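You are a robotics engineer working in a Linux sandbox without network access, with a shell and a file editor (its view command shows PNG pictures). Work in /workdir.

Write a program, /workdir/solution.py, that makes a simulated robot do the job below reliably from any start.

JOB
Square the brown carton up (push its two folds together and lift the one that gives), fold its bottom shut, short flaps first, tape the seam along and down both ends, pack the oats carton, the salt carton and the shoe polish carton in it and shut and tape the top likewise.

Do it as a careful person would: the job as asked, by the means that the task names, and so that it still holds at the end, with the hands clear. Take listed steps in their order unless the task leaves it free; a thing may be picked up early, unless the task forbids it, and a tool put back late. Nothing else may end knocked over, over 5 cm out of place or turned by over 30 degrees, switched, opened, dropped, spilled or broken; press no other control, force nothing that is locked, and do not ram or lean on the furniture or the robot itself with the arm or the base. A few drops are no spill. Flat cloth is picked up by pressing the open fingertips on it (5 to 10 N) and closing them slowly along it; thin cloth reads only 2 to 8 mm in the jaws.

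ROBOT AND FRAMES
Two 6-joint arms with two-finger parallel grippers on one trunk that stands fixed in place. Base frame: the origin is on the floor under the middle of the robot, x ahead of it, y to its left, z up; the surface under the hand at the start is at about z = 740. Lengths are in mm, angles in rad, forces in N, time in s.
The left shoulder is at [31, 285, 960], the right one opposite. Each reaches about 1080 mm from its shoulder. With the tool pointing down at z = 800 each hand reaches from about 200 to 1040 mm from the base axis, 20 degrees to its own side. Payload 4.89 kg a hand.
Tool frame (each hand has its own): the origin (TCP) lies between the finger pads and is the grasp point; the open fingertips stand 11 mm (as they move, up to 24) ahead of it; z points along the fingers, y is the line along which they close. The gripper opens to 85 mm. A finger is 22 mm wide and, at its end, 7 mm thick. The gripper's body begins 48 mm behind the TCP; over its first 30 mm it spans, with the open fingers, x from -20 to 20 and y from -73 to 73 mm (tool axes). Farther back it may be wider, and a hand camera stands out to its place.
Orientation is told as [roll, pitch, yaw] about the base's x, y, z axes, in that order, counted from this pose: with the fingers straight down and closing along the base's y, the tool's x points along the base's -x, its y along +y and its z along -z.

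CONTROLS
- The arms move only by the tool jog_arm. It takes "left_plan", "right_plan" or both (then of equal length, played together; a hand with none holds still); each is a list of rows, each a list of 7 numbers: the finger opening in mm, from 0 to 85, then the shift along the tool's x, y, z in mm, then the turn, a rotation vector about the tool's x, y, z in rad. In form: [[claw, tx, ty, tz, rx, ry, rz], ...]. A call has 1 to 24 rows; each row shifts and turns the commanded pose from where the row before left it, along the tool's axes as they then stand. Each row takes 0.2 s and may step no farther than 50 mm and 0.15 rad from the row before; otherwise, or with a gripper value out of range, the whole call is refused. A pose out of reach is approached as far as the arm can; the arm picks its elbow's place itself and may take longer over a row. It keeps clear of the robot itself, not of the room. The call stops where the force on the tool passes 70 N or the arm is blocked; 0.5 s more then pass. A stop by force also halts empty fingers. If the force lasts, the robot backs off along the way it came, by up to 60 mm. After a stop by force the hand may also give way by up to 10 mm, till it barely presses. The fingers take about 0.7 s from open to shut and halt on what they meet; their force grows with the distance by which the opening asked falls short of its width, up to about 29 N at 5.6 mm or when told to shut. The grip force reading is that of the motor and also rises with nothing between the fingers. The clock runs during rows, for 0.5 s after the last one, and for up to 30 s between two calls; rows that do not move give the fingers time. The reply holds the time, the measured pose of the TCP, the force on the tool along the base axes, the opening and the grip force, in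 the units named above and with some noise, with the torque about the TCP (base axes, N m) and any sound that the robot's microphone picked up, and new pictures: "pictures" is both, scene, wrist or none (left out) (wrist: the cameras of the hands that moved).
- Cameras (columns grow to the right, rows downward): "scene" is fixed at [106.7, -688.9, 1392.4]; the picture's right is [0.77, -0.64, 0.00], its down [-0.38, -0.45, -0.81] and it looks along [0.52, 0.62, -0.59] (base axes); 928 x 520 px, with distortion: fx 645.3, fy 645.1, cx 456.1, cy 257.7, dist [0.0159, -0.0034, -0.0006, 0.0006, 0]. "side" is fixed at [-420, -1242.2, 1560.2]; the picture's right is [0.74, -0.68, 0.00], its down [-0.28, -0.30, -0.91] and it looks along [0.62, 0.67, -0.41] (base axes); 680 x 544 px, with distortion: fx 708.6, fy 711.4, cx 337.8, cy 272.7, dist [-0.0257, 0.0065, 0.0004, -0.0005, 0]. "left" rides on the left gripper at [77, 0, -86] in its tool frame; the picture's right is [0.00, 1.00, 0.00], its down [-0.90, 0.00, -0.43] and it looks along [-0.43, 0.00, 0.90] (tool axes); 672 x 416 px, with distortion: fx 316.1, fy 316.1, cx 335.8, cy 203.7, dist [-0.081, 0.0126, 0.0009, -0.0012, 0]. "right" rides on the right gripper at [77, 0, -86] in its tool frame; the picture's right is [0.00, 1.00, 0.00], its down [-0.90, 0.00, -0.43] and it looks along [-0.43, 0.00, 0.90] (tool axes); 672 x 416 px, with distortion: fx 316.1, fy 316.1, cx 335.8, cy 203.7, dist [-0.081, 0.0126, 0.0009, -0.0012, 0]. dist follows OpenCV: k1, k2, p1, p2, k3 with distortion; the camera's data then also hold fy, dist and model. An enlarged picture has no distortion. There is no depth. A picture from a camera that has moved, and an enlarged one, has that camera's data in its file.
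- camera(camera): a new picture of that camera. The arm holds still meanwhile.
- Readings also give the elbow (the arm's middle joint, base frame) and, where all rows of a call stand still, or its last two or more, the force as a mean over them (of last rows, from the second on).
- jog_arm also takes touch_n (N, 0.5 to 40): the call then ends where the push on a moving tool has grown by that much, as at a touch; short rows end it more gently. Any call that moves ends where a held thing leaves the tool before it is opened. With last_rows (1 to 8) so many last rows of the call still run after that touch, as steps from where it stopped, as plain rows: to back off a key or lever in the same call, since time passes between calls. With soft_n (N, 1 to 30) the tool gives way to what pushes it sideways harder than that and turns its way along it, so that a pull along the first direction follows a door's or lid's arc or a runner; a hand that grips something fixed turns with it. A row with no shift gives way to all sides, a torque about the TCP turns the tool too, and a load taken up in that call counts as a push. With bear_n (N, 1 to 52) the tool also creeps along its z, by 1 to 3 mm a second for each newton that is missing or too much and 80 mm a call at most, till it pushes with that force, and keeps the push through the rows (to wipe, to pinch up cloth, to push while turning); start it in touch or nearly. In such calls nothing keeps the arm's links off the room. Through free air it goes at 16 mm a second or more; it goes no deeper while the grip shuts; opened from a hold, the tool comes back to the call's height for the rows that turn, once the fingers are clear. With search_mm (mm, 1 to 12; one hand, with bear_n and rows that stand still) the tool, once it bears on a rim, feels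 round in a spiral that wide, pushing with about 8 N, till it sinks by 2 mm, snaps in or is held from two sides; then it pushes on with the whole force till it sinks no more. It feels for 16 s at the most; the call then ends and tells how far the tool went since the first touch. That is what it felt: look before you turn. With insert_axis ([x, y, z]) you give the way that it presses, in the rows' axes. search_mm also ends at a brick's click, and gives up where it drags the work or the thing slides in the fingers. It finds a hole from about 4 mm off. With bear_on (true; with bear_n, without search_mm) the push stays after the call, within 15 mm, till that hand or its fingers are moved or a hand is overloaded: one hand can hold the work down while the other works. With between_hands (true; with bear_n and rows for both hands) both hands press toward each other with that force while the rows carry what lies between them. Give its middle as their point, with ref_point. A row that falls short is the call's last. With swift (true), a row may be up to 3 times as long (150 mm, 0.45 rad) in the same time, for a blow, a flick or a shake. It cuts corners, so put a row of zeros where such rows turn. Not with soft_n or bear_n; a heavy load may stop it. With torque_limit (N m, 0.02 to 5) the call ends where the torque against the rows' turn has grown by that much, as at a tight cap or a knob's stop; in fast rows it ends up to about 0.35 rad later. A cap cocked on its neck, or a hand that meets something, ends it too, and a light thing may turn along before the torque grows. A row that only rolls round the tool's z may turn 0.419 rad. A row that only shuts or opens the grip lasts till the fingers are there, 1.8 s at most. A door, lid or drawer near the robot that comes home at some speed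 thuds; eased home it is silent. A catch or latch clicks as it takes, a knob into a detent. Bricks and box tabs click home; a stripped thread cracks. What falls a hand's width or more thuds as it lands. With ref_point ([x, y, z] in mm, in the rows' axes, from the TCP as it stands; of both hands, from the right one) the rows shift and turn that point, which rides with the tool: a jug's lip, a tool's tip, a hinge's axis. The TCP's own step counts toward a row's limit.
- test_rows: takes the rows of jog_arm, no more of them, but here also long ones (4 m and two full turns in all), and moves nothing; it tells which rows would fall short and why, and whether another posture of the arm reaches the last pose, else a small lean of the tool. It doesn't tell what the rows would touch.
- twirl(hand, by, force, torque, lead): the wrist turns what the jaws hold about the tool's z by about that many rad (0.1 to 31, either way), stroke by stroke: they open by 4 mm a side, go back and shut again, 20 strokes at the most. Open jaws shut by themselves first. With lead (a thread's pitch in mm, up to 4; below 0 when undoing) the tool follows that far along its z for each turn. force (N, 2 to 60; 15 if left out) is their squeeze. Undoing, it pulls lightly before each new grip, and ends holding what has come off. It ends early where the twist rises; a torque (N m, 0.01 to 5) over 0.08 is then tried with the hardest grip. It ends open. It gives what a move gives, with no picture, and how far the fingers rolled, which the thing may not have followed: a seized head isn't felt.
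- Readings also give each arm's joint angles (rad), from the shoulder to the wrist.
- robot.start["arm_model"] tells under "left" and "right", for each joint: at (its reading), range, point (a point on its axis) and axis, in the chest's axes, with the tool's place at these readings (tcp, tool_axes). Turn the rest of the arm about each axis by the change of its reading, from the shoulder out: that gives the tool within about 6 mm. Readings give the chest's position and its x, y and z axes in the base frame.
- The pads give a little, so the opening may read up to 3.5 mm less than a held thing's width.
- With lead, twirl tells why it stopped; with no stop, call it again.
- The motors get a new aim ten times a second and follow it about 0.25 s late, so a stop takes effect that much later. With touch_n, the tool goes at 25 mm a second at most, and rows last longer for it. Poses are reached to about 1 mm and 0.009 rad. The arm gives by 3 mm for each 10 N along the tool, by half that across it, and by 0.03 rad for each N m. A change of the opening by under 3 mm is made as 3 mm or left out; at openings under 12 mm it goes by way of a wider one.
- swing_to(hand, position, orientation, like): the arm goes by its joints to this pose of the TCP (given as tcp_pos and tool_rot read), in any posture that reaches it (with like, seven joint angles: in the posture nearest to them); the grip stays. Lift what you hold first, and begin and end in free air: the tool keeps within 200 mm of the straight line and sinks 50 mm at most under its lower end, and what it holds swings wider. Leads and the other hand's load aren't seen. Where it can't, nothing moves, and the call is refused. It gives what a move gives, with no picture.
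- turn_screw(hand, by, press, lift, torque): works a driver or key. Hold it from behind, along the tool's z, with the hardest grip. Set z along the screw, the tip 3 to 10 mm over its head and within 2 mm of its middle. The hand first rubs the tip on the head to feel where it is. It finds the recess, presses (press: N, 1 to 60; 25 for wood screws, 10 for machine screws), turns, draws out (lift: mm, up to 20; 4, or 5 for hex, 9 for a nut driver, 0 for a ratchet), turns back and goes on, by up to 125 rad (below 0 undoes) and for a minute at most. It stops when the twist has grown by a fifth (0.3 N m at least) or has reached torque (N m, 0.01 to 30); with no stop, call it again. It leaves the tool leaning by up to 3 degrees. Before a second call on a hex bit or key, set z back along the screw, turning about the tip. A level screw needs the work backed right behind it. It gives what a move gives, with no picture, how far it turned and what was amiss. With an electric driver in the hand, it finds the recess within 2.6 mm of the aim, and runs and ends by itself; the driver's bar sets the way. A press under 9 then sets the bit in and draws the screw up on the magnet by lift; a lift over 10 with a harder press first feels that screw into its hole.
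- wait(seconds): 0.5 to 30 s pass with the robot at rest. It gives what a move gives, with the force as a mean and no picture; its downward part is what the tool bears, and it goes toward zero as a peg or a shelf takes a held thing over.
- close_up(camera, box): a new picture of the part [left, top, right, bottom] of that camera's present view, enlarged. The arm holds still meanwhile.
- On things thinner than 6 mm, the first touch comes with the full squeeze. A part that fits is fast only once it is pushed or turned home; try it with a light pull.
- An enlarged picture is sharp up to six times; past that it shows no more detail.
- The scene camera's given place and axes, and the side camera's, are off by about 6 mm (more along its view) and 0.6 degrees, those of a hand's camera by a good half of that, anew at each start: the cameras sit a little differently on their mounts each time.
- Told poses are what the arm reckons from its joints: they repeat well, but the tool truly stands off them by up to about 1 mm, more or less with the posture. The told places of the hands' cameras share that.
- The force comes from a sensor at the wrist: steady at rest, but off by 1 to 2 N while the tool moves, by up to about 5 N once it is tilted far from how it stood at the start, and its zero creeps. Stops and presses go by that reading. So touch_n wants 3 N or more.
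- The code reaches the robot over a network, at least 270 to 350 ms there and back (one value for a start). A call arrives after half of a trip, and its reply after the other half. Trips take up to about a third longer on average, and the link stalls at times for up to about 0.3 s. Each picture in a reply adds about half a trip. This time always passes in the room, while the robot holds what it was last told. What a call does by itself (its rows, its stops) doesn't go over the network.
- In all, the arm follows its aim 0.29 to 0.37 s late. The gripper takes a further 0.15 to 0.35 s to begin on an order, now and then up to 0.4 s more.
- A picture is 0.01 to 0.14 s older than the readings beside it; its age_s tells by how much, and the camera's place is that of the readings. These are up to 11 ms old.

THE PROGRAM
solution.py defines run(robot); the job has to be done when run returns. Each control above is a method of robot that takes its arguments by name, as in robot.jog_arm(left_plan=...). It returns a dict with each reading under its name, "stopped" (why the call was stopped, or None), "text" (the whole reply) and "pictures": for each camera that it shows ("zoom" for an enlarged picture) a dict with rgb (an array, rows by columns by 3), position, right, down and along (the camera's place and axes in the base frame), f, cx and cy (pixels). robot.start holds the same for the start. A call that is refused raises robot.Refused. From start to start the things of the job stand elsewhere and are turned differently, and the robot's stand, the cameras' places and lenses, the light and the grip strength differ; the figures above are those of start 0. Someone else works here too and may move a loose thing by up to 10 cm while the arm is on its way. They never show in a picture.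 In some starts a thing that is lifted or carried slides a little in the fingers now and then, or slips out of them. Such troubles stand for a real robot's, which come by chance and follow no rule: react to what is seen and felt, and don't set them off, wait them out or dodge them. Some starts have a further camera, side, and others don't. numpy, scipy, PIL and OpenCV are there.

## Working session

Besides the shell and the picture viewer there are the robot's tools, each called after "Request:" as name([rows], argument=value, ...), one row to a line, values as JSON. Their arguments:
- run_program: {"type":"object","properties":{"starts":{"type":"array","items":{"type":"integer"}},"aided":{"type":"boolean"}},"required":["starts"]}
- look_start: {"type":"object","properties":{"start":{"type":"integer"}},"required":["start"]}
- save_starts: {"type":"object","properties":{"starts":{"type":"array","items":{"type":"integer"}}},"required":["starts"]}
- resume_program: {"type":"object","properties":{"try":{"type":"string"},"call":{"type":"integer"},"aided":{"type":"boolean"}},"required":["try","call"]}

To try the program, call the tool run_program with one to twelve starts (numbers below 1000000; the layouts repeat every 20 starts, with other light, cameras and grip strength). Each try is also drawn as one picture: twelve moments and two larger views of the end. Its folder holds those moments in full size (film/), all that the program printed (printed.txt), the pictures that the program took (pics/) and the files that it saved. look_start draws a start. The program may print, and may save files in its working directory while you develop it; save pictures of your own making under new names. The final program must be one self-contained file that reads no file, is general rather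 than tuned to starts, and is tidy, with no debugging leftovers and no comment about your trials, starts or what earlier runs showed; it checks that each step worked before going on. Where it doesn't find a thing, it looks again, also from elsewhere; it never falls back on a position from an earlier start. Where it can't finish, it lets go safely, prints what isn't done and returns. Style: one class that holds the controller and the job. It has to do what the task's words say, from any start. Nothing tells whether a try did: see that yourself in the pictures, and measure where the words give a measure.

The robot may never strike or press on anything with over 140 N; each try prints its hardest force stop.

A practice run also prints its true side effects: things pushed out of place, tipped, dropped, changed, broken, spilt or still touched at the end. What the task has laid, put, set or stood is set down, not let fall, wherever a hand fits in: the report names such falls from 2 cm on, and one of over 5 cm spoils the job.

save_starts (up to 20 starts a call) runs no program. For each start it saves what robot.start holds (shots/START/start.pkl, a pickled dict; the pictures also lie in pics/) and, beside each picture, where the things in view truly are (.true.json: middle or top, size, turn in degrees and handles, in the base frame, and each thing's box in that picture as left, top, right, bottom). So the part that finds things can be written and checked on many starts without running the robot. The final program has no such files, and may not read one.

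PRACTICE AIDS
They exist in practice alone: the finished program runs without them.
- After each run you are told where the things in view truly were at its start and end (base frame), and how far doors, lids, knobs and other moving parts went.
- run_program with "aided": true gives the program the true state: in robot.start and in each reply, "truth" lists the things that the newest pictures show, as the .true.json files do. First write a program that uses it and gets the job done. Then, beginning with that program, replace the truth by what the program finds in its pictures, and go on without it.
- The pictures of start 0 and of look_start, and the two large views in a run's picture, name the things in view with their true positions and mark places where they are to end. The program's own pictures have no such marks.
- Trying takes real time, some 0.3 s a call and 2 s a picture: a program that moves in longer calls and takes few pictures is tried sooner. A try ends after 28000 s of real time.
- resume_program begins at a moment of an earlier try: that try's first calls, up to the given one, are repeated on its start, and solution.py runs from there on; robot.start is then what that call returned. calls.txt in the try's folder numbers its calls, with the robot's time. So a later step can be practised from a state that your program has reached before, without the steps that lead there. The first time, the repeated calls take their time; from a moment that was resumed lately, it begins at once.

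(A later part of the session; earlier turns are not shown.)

```bash
cd /workdir; wc -l src/*.py; cat src/a_head.py src/b_move.py
```

```text
  191 src/a_head.py
  179 src/b_move.py
  427 src/c_see.py
  176 src/d_square.py
   90 src/e_flaps.py
  149 src/f_gun.py
  121 src/g_tape.py
  167 src/h_pack.py
 1500 total
"""Square a flat carton up, tape its bottom, pack three goods in it and tape its top.

Lengths are in mm, forces in N and angles in degrees unless a name says otherwise.
A pose is (position, axes) or (position, axes, finger opening).
The carton's axes: u along its length towards the right hand, v across it, z up.
"""
from contextlib import suppress

import cv2
import numpy as np
from scipy.optimize import least_squares
from scipy.spatial.transform import Rotation

X, Y, Z = np.eye(3)
HANDS = ("left", "right")
DOWN = np.diag([-1.0, 1.0, -1.0])

# The carton: half sizes over the walls, and each flap's hinge (out from and over the middle).
HALF_LENGTH, HALF_WIDTH, HALF_HEIGHT = 123.7, 88.3, 50.5
LONG_WALL, SHORT_WALL, FLAP = 240.0, 170.0, 86.0
SHORT_HINGE, LONG_HINGE = (122.0, 46.0), (86.5, 50.5)
SHUT, FLOOR = 52.5, 8.5
HALF_FLAT = (LONG_WALL + SHORT_WALL) / 2
SEAM_YAW = -45.0

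# The tape gun in its own axes: from its middle, x towards the roller and z along the roll's axle.
GUN_LYING, GUN_YAW = 29.0, 155.0
GUN_NOSE, GUN_DRAWN, GUN_TAIL = 133.0, -85.0, -132.0
GUN_HANDLE = np.array([-108.0, 0.0, 0.0])
GUN_GRIP = np.array([-72.0, 0.0, 2.0])
GUN_ROLL = np.array([17.0, 27.0, 0.0])
GUN_ROLLER = np.array([121.0, -33.0, 0.0])
GUN_HULL = np.array([[-173.0, 0.0, -GUN_LYING], [GUN_NOSE, 0.0, -GUN_LYING], [GUN_NOSE, 0.0, GUN_LYING]])
GUN_HELD = np.array([[1.0, 0.0, 1.0], [0.0, -2 ** 0.5, 0.0], [1.0, 0.0, -1.0]]) / 2 ** 0.5

# The ways that the gun can rest, on either side and then on its edges: its axes, its middle's height
# and the yaw at which the arm can right it.
UPRIGHT, FLIPPED = 0, 1
GUN_RESTS = [(Rotation.from_euler("xy", (roll, pitch), degrees=True).as_matrix(), height, yaw)
             for roll, pitch, height, yaw in ((0, 0, GUN_LYING, 20.0), (180, -3, 30.0, 135.0), (-90, -21, 72.0, 20.0),
                                              (-90, 50, 83.0, 20.0), (90, -7, 31.0, 200.0))]

# What a pixel shows.
HIDDEN, OTHER, TABLE, CARD, RED, AMBER, PINK, WHITE, DARK = range(9)
GUN_KINDS = (RED, PINK), (TABLE, CARD, AMBER, DARK, WHITE)

# How high over its foot a good is gripped; each good's size and the pixel kinds of its faces.
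GOOD_GRIP = 27.0
GOODS = {
    "oats": ((130.0, 55.0, 40.0), (WHITE,)),
    "salt": ((95.0, 52.0, 36.0), (PINK,)),
    "shoe polish": ((75.0, 52.0, 30.0), (DARK, OTHER)),
}

# Top views of the table: corner, cells along x and y, and a cell's size.
MAP_CORNER, MAP_CELLS, CELL = np.array([250.0, -900.0]), (280, 470), 3.0


def unit(vector):
    return np.asarray(vector, float) / np.linalg.norm(vector)


def turn(axis, degrees):
    return Rotation.from_rotvec(unit(axis) * np.radians(degrees)).as_matrix()


def cos(degrees):
    return np.cos(np.radians(degrees))


def sin(degrees):
    return np.sin(np.radians(degrees))


def heading(yaw):
    return np.array([cos(yaw), sin(yaw), 0.0])


def bearing(vector):
    return np.degrees(np.arctan2(vector[1], vector[0]))


def wrap(degrees, middle=0.0, period=360.0):
    return (degrees - middle + period / 2) % period - period / 2 + middle


def leaning(camera_side, lean=0.0):
    """Tool axes with the fingers down and the wrist leaning towards the camera's side."""
    x = cos(lean) * camera_side - sin(lean) * Z
    z = -sin(lean) * camera_side - cos(lean) * Z
    return np.column_stack([x, np.cross(z, x), z])


def tip_reach(gap):
    """How far the fingertips stand ahead of the TCP."""
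    return np.sqrt(57.0 ** 2 - (gap / 2 - 5) ** 2) - 33.0


def tip_at(point, axes, gap, x=0.0, y=0.0, back=0.0):
    """The pose that brings a point of the fingers, given from their tips, to a place."""
    return point - axes @ np.array([x, y, tip_reach(gap) - back]), axes, gap


def shifted(pose, shift):
    return (pose[0] + shift, *pose[1:])


def looking(place, target):
    """The pose that puts a hand's camera at a place, with the target clear above the fingers."""
    away = place - target
    slant = np.degrees(np.arctan2(np.hypot(*away[:2]), away[2]))
    axes = leaning(unit(away * [1, 1, 0]), slant - 15.0)
    return place - axes @ np.array([77.0, 0.0, -86.0]), axes, 85.0


def flank(middle, yaw, roll, out, side):
    """Open fingers by one end wall of the carton, rolled about its length."""
    u = heading(yaw)
    return tip_at(middle + side * out * u, turn(u, roll) @ leaning(side * u, 30.0), 85.0, x=-11)


def box_faces(low, high):
    """The six faces of a box between two corners."""
    corners = np.array([[x, y, z] for x in (low[0], high[0]) for y in (low[1], high[1])
                        for z in (low[2], high[2])], float)
    return corners[[[0, 1, 3, 2], [4, 5, 7, 6], [0, 1, 5, 4], [2, 3, 7, 6], [0, 2, 6, 4], [1, 3, 7, 5]]]


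def flat_faces():
    """The upper layer of the flat carton, from its middle on the table."""
    faces = []
    for length, near, far in ((207.0, -50.5, 50.5), (203.0, -137.2, -50.5), (203.0, 50.5, 137.2)):
        faces.append([[-length, near, 2.0], [length, near, 9.0], [length, far, 9.0], [-length, far, 2.0]])
    return np.array(faces)


def carton_faces(upper, lower):
    """Walls and flaps of the squared carton about its middle; flap angles go +u, -u, +v, -v."""
    faces = []
    for out, angle in zip((X, -X, Y, -Y), upper):
        along = np.cross(Z, out)
        short = out[0] != 0
        depth, half = (HALF_LENGTH, HALF_WIDTH) if short else (HALF_WIDTH, HALF_LENGTH)
        height = (SHORT_HINGE if short else LONG_HINGE)[1]
        strips = [(out * depth - HALF_HEIGHT * Z, out * depth + HALF_HEIGHT * Z, half - 1.5)]
        for up, fold in ((Z, angle), (-Z, lower)):
            hinge = out * (depth - 1.0) + height * up
            strips.append((hinge, hinge + FLAP * (cos(fold) * up - sin(fold) * out), half - 5.0))
        for start, end, width in strips:
            faces.append([start - width * along, start + width * along,
                          end + width * along, end - width * along])
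    return np.array(faces)


def disc(middle, radius, heights):
    return np.array([middle + radius * heading(yaw) + height * Z for height in heights for yaw in range(0, 360, 20)])


def gun_faces(radius=37.3, heights=(22.0,)):
    """The gun's handle and discs round the roll's axle, in its own axes; left alone, its red parts."""
    faces = list(box_faces((-65, -10.5, -13), (65, 10.5, 13)) + GUN_HANDLE)
    for height in heights:
        rim = disc(GUN_ROLL, radius, (height, height))
        faces += [[GUN_ROLL + height * Z, *rim[i:i + 3]] for i in range(0, 18, 2)]
    return np.array(faces)


def gun_parts():
    """The corners and the colours of the gun's parts, from its side plate upwards."""
    tape = disc(GUN_ROLL + 53.0 * heading(20.0), 1.0, (-22.0, 22.0))
    plate = [[x, y, -28.0] for x, y in ((-55, -19), (-55, 37), (48, 37), (127, -40))]
    return [(np.array(plate), HIDDEN), (disc(GUN_ROLL, 37.3, (-23.0,)), RED),
            (np.r_[disc(GUN_ROLLER, 12.5, (-22.0, 22.0)), tape], AMBER), (disc(GUN_ROLL, 53.0, (-22.0, 22.0)), AMBER),
            (gun_faces()[:6].reshape(-1, 3), RED), (disc(GUN_ROLL, 37.3, (23.0,)), RED)]


def placed(faces, x, y, z, yaw):
    return faces @ turn(Z, yaw).T + np.array([x, y, z])


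def patch(half_x, half_y, middle=(0.0, 0.0)):
    """Points about 10 mm apart that cover a rectangle."""
    xs, ys = (np.linspace(-half, half, int(half / 5) + 2) for half in (half_x, half_y))
    return np.array([[middle[0] + x, middle[1] + y, 0.0] for x in xs for y in ys])


def distance_to(taken):
    """For each cell of a top view, how far it is to the nearest taken one."""
    return cv2.distanceTransform(np.uint8(~taken), cv2.DIST_L2, 5) * CELL


class Trouble(Exception):
    """A step did not go as it should."""


class Slipped(Exception):
    """A held thing left the fingers."""


class CartonPacker:
    """Controller and job."""

    def __init__(self, robot):
        self.robot = robot
        self.reading = robot.start
        self.aim = {hand: self.pose(hand) for hand in HANDS}
        self.gap = {hand: 85.0 for hand in HANDS}
        self.held = {hand: None for hand in HANDS}
        self.mount = {hand: np.zeros(6) for hand in HANDS}
        self.green = {}
        self.heard = ""
        self.table = 740.0
        chest = np.array(robot.start["chest position"], float)
        self.shoulder = {hand: chest + robot.start["arm_model"][hand]["point"][0] for hand in HANDS}

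    # ------------------------------------------------------------------ moving

    def pose(self, hand):
        axes = Rotation.from_euler("xyz", self.reading[hand + "_tool_rot"]).as_matrix() @ DOWN
        return np.array(self.reading[hand + "_tcp_pos"], float), axes

    def force(self, hand):
        return np.array(self.reading[hand + "_ft_force"], float)

    def steady_force(self, hand):
        self.reading = self.robot.wait(seconds=0.5)
        return self.force(hand)

    def is_empty(self, hand):
        return self.reading[hand + "_grip_force"] < 1.5 or self.reading[hand + "_finger_gap"] < 10.0

    def split(self, paths, step):
        """Cut the hands' way points into an equal number of short steps."""
        steps = {hand: [] for hand in paths}
        last = {hand: (*self.aim[hand], self.gap[hand]) for hand in paths}
        for index in range(max(map(len, paths.values()))):
            legs, count = {}, 1
            for hand, path in paths.items():
                goal = (*path[min(index, len(path) - 1)], last[hand][2])[:3]
                shift = goal[0] - last[hand][0]
                spin = Rotation.from_matrix(last[hand][1].T @ goal[1]).as_rotvec()
                count = max(count, int(np.ceil(max(np.linalg.norm(shift) / step, np.linalg.norm(spin) / 0.14))))
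                legs[hand] = goal, shift, spin
            for hand, (goal, shift, spin) in legs.items():
                position, axes, _ = last[hand]
                for part in np.arange(1, count + 1) / count:
                    steps[hand].append((position + part * shift,
                                        axes @ Rotation.from_rotvec(part * spin).as_matrix(), goal[2]))
                last[hand] = goal
        return steps

    def rows(self, hand, steps):
        rows = []
        for position, axes, gap in steps:
            before, was = self.aim[hand]
            spin = Rotation.from_matrix(was.T @ axes).as_rotvec()
            rows.append([float(value) for value in (gap, *(was.T @ (position - before)), *spin)])
            self.aim[hand], self.gap[hand] = (position, axes), float(gap)
        return rows

    def move(self, left=None, right=None, step=40.0, touch=None, loaded=False):
        """Move through way points; True if a touch of that many newtons ended the move.

        A loaded move keeps the aim, and so the push; any other takes the reached pose as the aim.
        """
        paths = {hand: path if isinstance(path, list) else [path]
                 for hand, path in zip(HANDS, (left, right)) if path is not None}
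        options = {} if touch is None else {"touch_n": touch}
        moved, restarts = list(paths), 0
        while all(paths.values()):
            steps = self.split(paths, step)
            plans = {hand + "_plan": self.rows(hand, path[:24]) for hand, path in steps.items()}
            self.reading = self.robot.jog_arm(**plans, **options)
            self.heard += str(self.reading.get("heard", ""))
            stop, done = self.reading["stopped"], 24
            if stop:
                count = len(next(iter(steps.values())))
                steps = {hand: steps.get(hand, count * [(*self.aim[hand], self.gap[hand])]) for hand in HANDS}
                self.aim = {hand: self.pose(hand) for hand in HANDS}
                if "left the tool" not in stop:
                    if touch is None:
                        raise Trouble("an arm was stopped: " + stop)
                    return True
                restarts += 1
                if any(self.held[hand] and self.is_empty(hand) for hand in HANDS):
                    self.held = dict.fromkeys(HANDS)
                    raise Slipped("a held thing left the fingers")
                if restarts > 3:
                    raise Trouble("an arm was stopped again and again")
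                done = int(np.argmin(sum(
                    np.array([self.distance(pose, self.aim[hand]) for pose in path[:24]])
                    for hand, path in steps.items())))
            else:
                missed = max(self.distance(self.pose(hand), self.aim[hand]) for hand in moved) > 25.0
                if missed or not loaded:
                    self.aim.update({hand: self.pose(hand) for hand in moved})
                if missed:
                    raise Trouble("a pose is out of reach")
            paths = {hand: path[done:] for hand, path in steps.items()}
        return False

    @staticmethod
    def distance(first, second):
        angle = Rotation.from_matrix(first[1].T @ second[1]).magnitude()
        return np.linalg.norm(first[0] - second[0]) + 150.0 * angle

    def stretch(self, hand, pose):
        """The distance from the shoulder to the forearm's end in a pose, and the way the arm points."""
        wrist = pose[0] - 242.0 * pose[1][:, 2] - self.shoulder[hand]
        aside = np.arcsin(min(133.0 / np.hypot(*wrist[:2]), 1.0)) * (1 if hand == "left" else -1)
        way = heading(bearing(wrist) + np.degrees(aside))
        end = wrist - 100.0 * unit(np.cross(pose[1][:, 2], np.cross(Z, way)))
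        return np.hypot(end @ way, end[2]), way

    def twist(self, hand, pose):
        """The angle of the arm's last joint in a pose."""
        link = np.cross(pose[1][:, 2], np.cross(Z, self.stretch(hand, pose)[1]))
        return bearing(-link @ pose[1])

    def within_reach(self, hand, pose, most=800.0):
        """A pose in free air, moved level as far as it takes for the arm to reach it with ease."""
        for _ in range(3):
            stretch, way = self.stretch(hand, pose)
            pose = shifted(pose, (np.clip(stretch, 230.0, most) - stretch) * way)
        return pose

    def flight(self, hand, goal, height):
        """Way points up, across and down to a pose, turning the way that the wrist can go."""
        ends = []
        for position, axes in (self.aim[hand], goal[:2]):
            hinge = np.cross(-Z, axes[:, 2])
            lean = hinge * np.arccos(np.clip(-axes[2, 2], -1, 1)) / max(np.linalg.norm(hinge), 1e-9)
            side = -Rotation.from_rotvec(-lean).apply(axes[:, 0])
            yaw = wrap(bearing(side), bearing(self.stretch(hand, (position, axes))[1]))
            ends.append(np.r_[position[:2], max(position[2], height), lean, yaw])
        path = [(ends[0][:3], self.aim[hand][1])]
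        for state in np.linspace(*ends, 5)[1:]:
            axes = Rotation.from_rotvec(state[3:6]).as_matrix() @ turn(Z, state[6]) @ DOWN
            path.append((state[:3], axes, *goal[2:]))
        return [self.within_reach(hand, pose) for pose in path] + [goal]

    def travel(self, left=None, right=None, clear=330.0):
        """Take the hands to poses, crossing at least so high over the table."""
        self.move(**{hand: self.flight(hand, goal, self.table + clear)
                     for hand, goal in zip(HANDS, (left, right)) if goal is not None}, step=48.0)

    def feel_down(self, hand, depth):
        """Lower a hand until it touches, and tell how far it sank."""
        start = self.aim[hand]
        if not self.move(**{hand: shifted(start, -depth * Z)}, step=1.5, touch=4.0):
            raise Trouble("nothing was felt under the fingers")
        return start[0][2] - self.aim[hand][0][2]

    def stroke(self, hand, shift):
        """Draw the fingers along by a shift while they keep bearing lightly on what they touch."""
        steps = [(*shifted(self.aim[hand], part * shift), self.gap[hand]) for part in np.linspace(-0.2, 1, 24).clip(0)]
        self.reading = self.robot.jog_arm(**{hand + "_plan": self.rows(hand, steps)}, bear_n=5.0)
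        self.aim[hand] = self.pose(hand)

    def grip(self, hand, gap):
        """Open or shut the fingers and return the opening that they reach."""
        self.move(**{hand: (*self.aim[hand], gap)}, loaded=True)
        return self.reading[hand + "_finger_gap"]

    def let_go(self, hand, gap, back=90.0):
        """Open the fingers and draw them back along their length."""
        self.held[hand] = None
        self.grip(hand, gap)
        self.move(**{hand: shifted(self.aim[hand], -back * self.aim[hand][1][:, 2])}, step=15.0)
```

```bash
cd /workdir; cat src/h_pack.py src/g_tape.py
```

```text
    # ------------------------------------------------------------------ packing

    def see_good(self, hand, name):
        near = self.goods[name]
        self.goods[name] = self.search(name + " carton", lambda views: self.find_good(views, name, near),
                                       self.on_good(near[6] * Z, near), (hand,), out=110.0, over=330.0)
        return self.goods[name]

    def grasp(self, good):
        """The pose for a grip across a good's width, a little beyond its middle as the camera sees it."""
        def cost(pose):
            yaw = bearing(pose[1][:, 0])
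            return (self.crowding(self.headroom, patch(20, 25, (80, 0)), (*good[:2], yaw), 10.0)
                    + 0.1 * abs(wrap(yaw - 170.0)) + 300.0 * self.is_cramped(pose))

        middle = np.r_[good[:2], self.table + GOOD_GRIP]
        return min(((middle - 14.0 * side, leaning(side), np.median(good[4:]) + 19.0)
                    for side in (heading(good[2]), -heading(good[2]))), key=cost)

    def is_between_fingers(self, hand, name):
        good = self.goods[name]
        seen, met = self.fit_good([self.view(hand)], good, GOODS[name][1], (30, 18, 10, 5))
        return met > 0.6 and np.linalg.norm(seen[:2] - good[:2]) < 10.0

    def grip_good(self, hand, good):
        """Grip a good gently, across its width or else its height; the fingers feel ahead, as it may lie askew."""
        def force_at(gap):
            self.grip(hand, gap)
            return self.reading[hand + "_grip_force"]

        for span in np.sort(good[4:])[1::-1]:
            if any(force_at(gap) > 3.0 for gap in np.arange(self.gap[hand] - 3.0, span + 3.0, -3.0)):
                break
            if force_at(span - 5.0) > 4.0:
                return True
        return False

    def take_good(self, hand, name):
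        """Take a good; it is first laid down if it stands on end, or drawn aside if the fingers cannot get at it."""
        last, hindered = np.zeros(2), False
        for _ in range(7):
            good = self.see_good(hand, name)
            pose, moved, last = self.grasp(good), np.linalg.norm(good[:2] - last), good[:2].copy()
            on_end = good[6] > good[4]
            if on_end or self.is_cramped(pose) or hindered and moved < 25.0:
                others = [other[:2] for other in self.goods.values() if other is not good]
                remedy = self.lay_down if on_end else self.draw_aside
                good[:2] += remedy(hand, self.on_good(good[6] * Z, good), others)
                hindered = False
                continue
            self.travel(**{hand: shifted(pose, 125.0 * Z)})
            self.move(**{hand: pose}, step=4.0, touch=6.0)
            hindered = self.aim[hand][0][2] > pose[0][2] + good[3] + 5.0
            if not hindered and (moved < 6.0 or self.is_between_fingers(hand, name)):
                if self.grip_good(hand, good):
                    self.held[hand] = name
                    return
                hindered = True
            self.let_go(hand, pose[2], 60.0)
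        raise Trouble(f"the {name} carton could not be taken")

    def inside(self, hand, along, height, across=-20.0):
        """A hand in the open carton, so high over its floor; it leans where it would not reach."""
        middle, u, v = self.carton_axes()
        spot = np.r_[middle[:2], self.table + FLOOR + height] + along * u + across * v
        lean = np.clip(self.stretch(hand, (spot, leaning(v)))[0] - 795.0, 0.0, 80.0) / 4
        return self.within_reach(hand, (spot, turn(v, -lean) @ leaning(v)), 812.0)

    def look_inside(self, hand):
        """The colours of what lies in the carton, at points 10 mm apart."""
        self.travel(**{hand: (*self.inside(hand, 0.0, 260.0), 85.0)}, clear=270.0)
        view, (x, y, _) = self.view(hand), self.carton["middle"]
        spots = placed(patch(110, 75), x, y, self.table + FLOOR + 35.0, self.carton["yaw"])
        return np.column_stack([weight * self.sample(view, spots, layer)
                                for layer, weight in (("red", 1.0), ("blue", 1.0), ("light", 0.4))])

    def set_good_in(self, hand, wanted):
        """Lower the held good in until it rests, and let it go; gives the end at which there was room for it."""
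        for end in (wanted, wanted, 1, -1, 0):
            above = self.inside(hand, 38.0 * end, 245.0)
            self.travel(**{hand: above}, clear=255.0)
            if not self.move(**{hand: self.inside(hand, 38.0 * end, 75.0)}, step=5.0, touch=6.0):
                self.feel_down(hand, 62.0)
                self.let_go(hand, self.gap[hand] + 17.0, 55.0)
                return end
            self.move(**{hand: above}, step=15.0)
            self.see_carton(hands=set(HANDS) - {hand})
        raise Trouble(f"the {self.held[hand]} carton does not go in")

    def push_to_end(self, hand, end):
        """Push the good that was set down last on to one end of the carton."""
        above, behind, pushed = (self.inside(hand, along * end, height, -15.0)
                                 for along, height in ((-16.0, 100.0), (-16.0, 38.0), (44.0, 38.0)))
        self.move(**{hand: [self.inside(hand, 0.0, 100.0), (*above, 0.0)]}, step=15.0)
        self.move(**{hand: [behind, pushed]}, step=5.0, touch=8.0)
        self.move(**{hand: shifted(self.aim[hand], 50.0 * Z - 8.0 * end * heading(self.carton["yaw"]))}, step=15.0)

    def pack_good(self, name, end, left_reach):
        """Put a good in the carton, at one end or in the middle, and see that it lies there.

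        The left hand does it unless it would have to stretch beyond its given reach.
        """
        for _ in range(3):
            pose = self.grasp(self.goods[name])
            hand, other = sorted(HANDS, key=lambda hand: max(self.stretch(hand, pose)[0], left_reach))
            self.see_carton(hands=(other,))
            before = self.look_inside(hand)
            self.take_good(hand, name)
            try:
                end = self.set_good_in(hand, end)
                if end:
                    self.push_to_end(hand, end)
                self.move(**{hand: [self.inside(hand, 0.0, height) for height in (110.0, 245.0)]}, step=20.0)
            except Slipped:
                self.goods[name][:2] = self.pose(hand)[0][:2]
            changed = 100.0 * np.sum(np.linalg.norm(self.look_inside(hand) - before, axis=1) > 0.2)
            if changed > 0.45 * np.prod(self.goods[name][4:6]):
                del self.goods[name]
                return
        raise Trouble(f"the {name} carton is not in the brown one")

    def pack(self):
        """Pack from the carton's ends to its middle; a good that cannot be taken waits until the others are in."""
        for left_reach in (770.0, 810.0, 770.0):
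            for name in list(self.goods):
                if not any(self.held.values()):
                    with suppress(Trouble):
                        self.pack_good(name, (0, 1, -1)[len(self.goods) - 1], left_reach)
        if self.goods:
            raise Trouble("these are not in the carton: " + ", ".join(self.goods))
        self.see_carton()

    # ------------------------------------------------------------------ the job

    def stand_down(self):
        """Set down whatever a hand still holds, and lift both hands clear."""
        for hand in HANDS:
            with suppress(Trouble, Slipped, self.robot.Refused):
                self.aim[hand] = self.pose(hand)
                if self.held[hand]:
                    self.feel_down(hand, self.aim[hand][0][2] - self.table)
                    self.let_go(hand, 85.0)
                self.move(**{hand: self.flight(hand, self.aim[hand], self.table + 330.0)[0]}, step=15.0)

    def work(self):
        steps = [("finding the things", self.survey),
                 ("squaring the carton", self.square),
                 ("standing it bottom up", self.stand_bottom_up),
                 ("folding its bottom", self.fold_flaps),
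                 ("taping its bottom", self.tape),
                 ("standing it upright", self.stand_upright),
                 ("packing the goods", self.pack),
                 ("folding its top", self.fold_flaps),
                 ("taping its top", self.tape)]
        try:
            while steps:
                steps[0][1]()
                steps.pop(0)
        except (Trouble, Slipped, self.robot.Refused) as trouble:
            self.stand_down()
            print(f"Stopped because {trouble}. Not done: {', '.join(name for name, _ in steps)}.")
        else:
            print("The carton is packed and taped shut.")


def run(robot):
    CartonPacker(robot).work()
    # ------------------------------------------------------------------ taping

    def roller_at(self, along, height, tilt):
        """The roller over the seam line, by the carton's top; the tilt leans the handle to the near end."""
        middle, u, v = self.carton_axes()
        nose = sin(tilt) * u - cos(tilt) * Z
        axes = np.column_stack([nose, np.cross(-v, nose), -v])
        return self.gun_pose(GUN_ROLLER, axes, middle + along * u + (SHUT + height) * Z)

    def press(self, hand, pose, direction, free, wanted, give, depth=0.0):
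        """Press on the carton with the wanted force; gives the depth for pose(depth) that does it."""
        for _ in range(10):
            self.move(**{hand: pose(depth)}, step=3.0, loaded=True)
            lack = wanted + (self.steady_force(hand) - free) @ direction
            if abs(lack) < 0.15 * wanted:
                return depth
            depth += give * lack
        raise Trouble("the carton is not where it was seen")

    def on_flaps(self, height):
        """The left hand's open fingers over both long flaps."""
        middle, u, _ = self.carton_axes()
        return tip_at(middle - 75.0 * u + (SHUT + height) * Z, leaning(-u, 25.0), 85.0, x=11)

    def hold_flaps(self):
        self.see_carton(self.carton["flaps"], (8.0,) * 4, ("left",))
        self.travel(left=self.on_flaps(70.0))
        free = self.steady_force("left")
        self.move(left=self.on_flaps(0.0), step=5.0, loaded=True)
        self.press("left", lambda depth: self.on_flaps(-depth), -Z, free, 18.0, 0.6, 10.0)

    def leave_flaps(self):
        above = shifted(self.aim["left"], 80.0 * Z)
        self.move(left=[above, shifted(above, 150.0 * Y + 40.0 * Z)], step=20.0)

    def lay_tape(self):
        """Tape up the far end, along the seam and down the near end, while the left hand holds the carton."""
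        middle, u, v = self.carton_axes()
        wall = HALF_LENGTH + 12.5

        def on_top(height):
            return tip_at(middle - 20.0 * u + 70.0 * v + (SHUT + height) * Z,
                          leaning(turn(Z, 30.0) @ v, 25.0), 0.0, x=11)

        def roll(*stations):
            self.move(right=[self.roller_at(*station) for station in stations], step=5.0, loaded=True)
            if self.reading["right_finger_gap"] > 26.0:
                raise Trouble("the roller has caught on the carton")

        self.move(right=self.roller_at(wall + 12.0, -52.0, -35.0), step=20.0)
        free = self.steady_force("right")
        far = wall - self.press("right", lambda depth: self.roller_at(wall - depth, -52.0, -35.0), -u, free, 6.5, 1.1)
        roll((far, -12, -35), (far + 10, -10, -35), (far + 10, 6, -30), (far + 2, 19, -20), (104, 19, -20))
        free = self.steady_force("right")
        top = 12.5 - self.press("right", lambda depth: self.roller_at(104.0, 12.5 - depth, -20.0), -Z, free, 9.0, 0.55)
        roll((40, top, -20))
        self.carton["flaps"] = (90.0,) * 4
        self.move(left=[self.on_flaps(30.0), shifted(on_top(40.0), -50.0 * u + 20.0 * v), on_top(12.0)], step=25.0)
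        self.press("left", lambda depth: on_top(-depth), -Z, self.steady_force("left"), 18.0, 0.3, 4.0)
        roll((-102, top, -20))
        roll((-106, top + 9, -20), (-130, top + 9, 10), (-142, top - 2, 45), (-144, -12, 65))
        free = self.steady_force("right")
        near = self.press("right", lambda depth: self.roller_at(depth - wall, -12.0, 65.0), u, free, 6.5, 0.8) - wall
        roll((near, -52, 65))
        self.heard = ""
        for tilt in (45, 38, 33, 28, 23):
            if "snap" not in self.heard:
                roll((near - 2, -52, tilt))

    def lift_gun_off(self):
        """Back the roller away from the carton, and bring it along the seam to the far end."""
        middle, u, _ = self.carton_axes()
        (position, tool), (origin, held) = self.aim["right"], self.gun_in_hand
        roller = position + tool @ (origin + held @ GUN_ROLLER) - middle - SHUT * Z
        out = 50.0 * np.sign(roller @ u) * (roller[2] < 0.0)
        self.move(right=shifted(self.aim["right"], out * u + 7.0 * Z), step=8.0)
        self.move(right=shifted(self.aim["right"], (38.0 - roller[2]) * Z), step=20.0)
        self.gun_is_firm()
        self.move(right=[self.roller_at(along, 45.0, -20.0) for along in (max(roller @ u, -100.0), 190.0)], step=30.0)

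    def tape_lies(self):
        """Whether tape shows on both sides of the seam's whole length, and down both ends."""
        middle, u, v = self.carton_axes()
        views = self.look(left=looking(middle - 330.0 * u + 260.0 * Z, middle - 100.0 * u),
                          right=looking(middle + 300.0 * u - 80.0 * v + 300.0 * Z, middle + 100.0 * u))
        seen = self.find_carton(views, self.carton, self.carton["flaps"], (3.0,) * 4)
        if seen is None:
            return False
        self.carton = seen
        middle, u, v = self.carton_axes()

        def taped(view, spots):
            def warmth(aside):
                return self.sample(view, spots + aside * v, "red") - self.sample(view, spots + aside * v, "blue")

            return (warmth(10.0) - warmth(50.0) > 0.15) & (warmth(-10.0) - warmth(-50.0) > 0.15)

        seam = middle + SHUT * Z + np.outer(np.linspace(-110.0, 110.0, 23), u)
        end = middle + np.outer(SHUT - np.linspace(15.0, 45.0, 5), Z)
        return (np.any([taped(view, seam) for view in views], axis=0).all()
                and all(taped(view, end + side * HALF_LENGTH * u).all() for view, side in zip(views, (-1, 1))))

    def tape(self):
        for _ in range(8):
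            self.hold_flaps()
            self.take_gun()
            try:
                self.move(right=self.gun_way() + [self.roller_at(HALF_LENGTH + 45.0, -52.0, -35.0)], step=30.0)
                if self.gun_is_firm():
                    with suppress(Trouble):
                        self.lay_tape()
                    self.lift_gun_off()
                self.put_gun_back()
                self.leave_flaps()
            except Slipped:
                self.leave_flaps()
                self.recover_gun()
            if self.tape_lies():
                return
        raise Trouble("the tape does not lie along the seam and down both ends")
```

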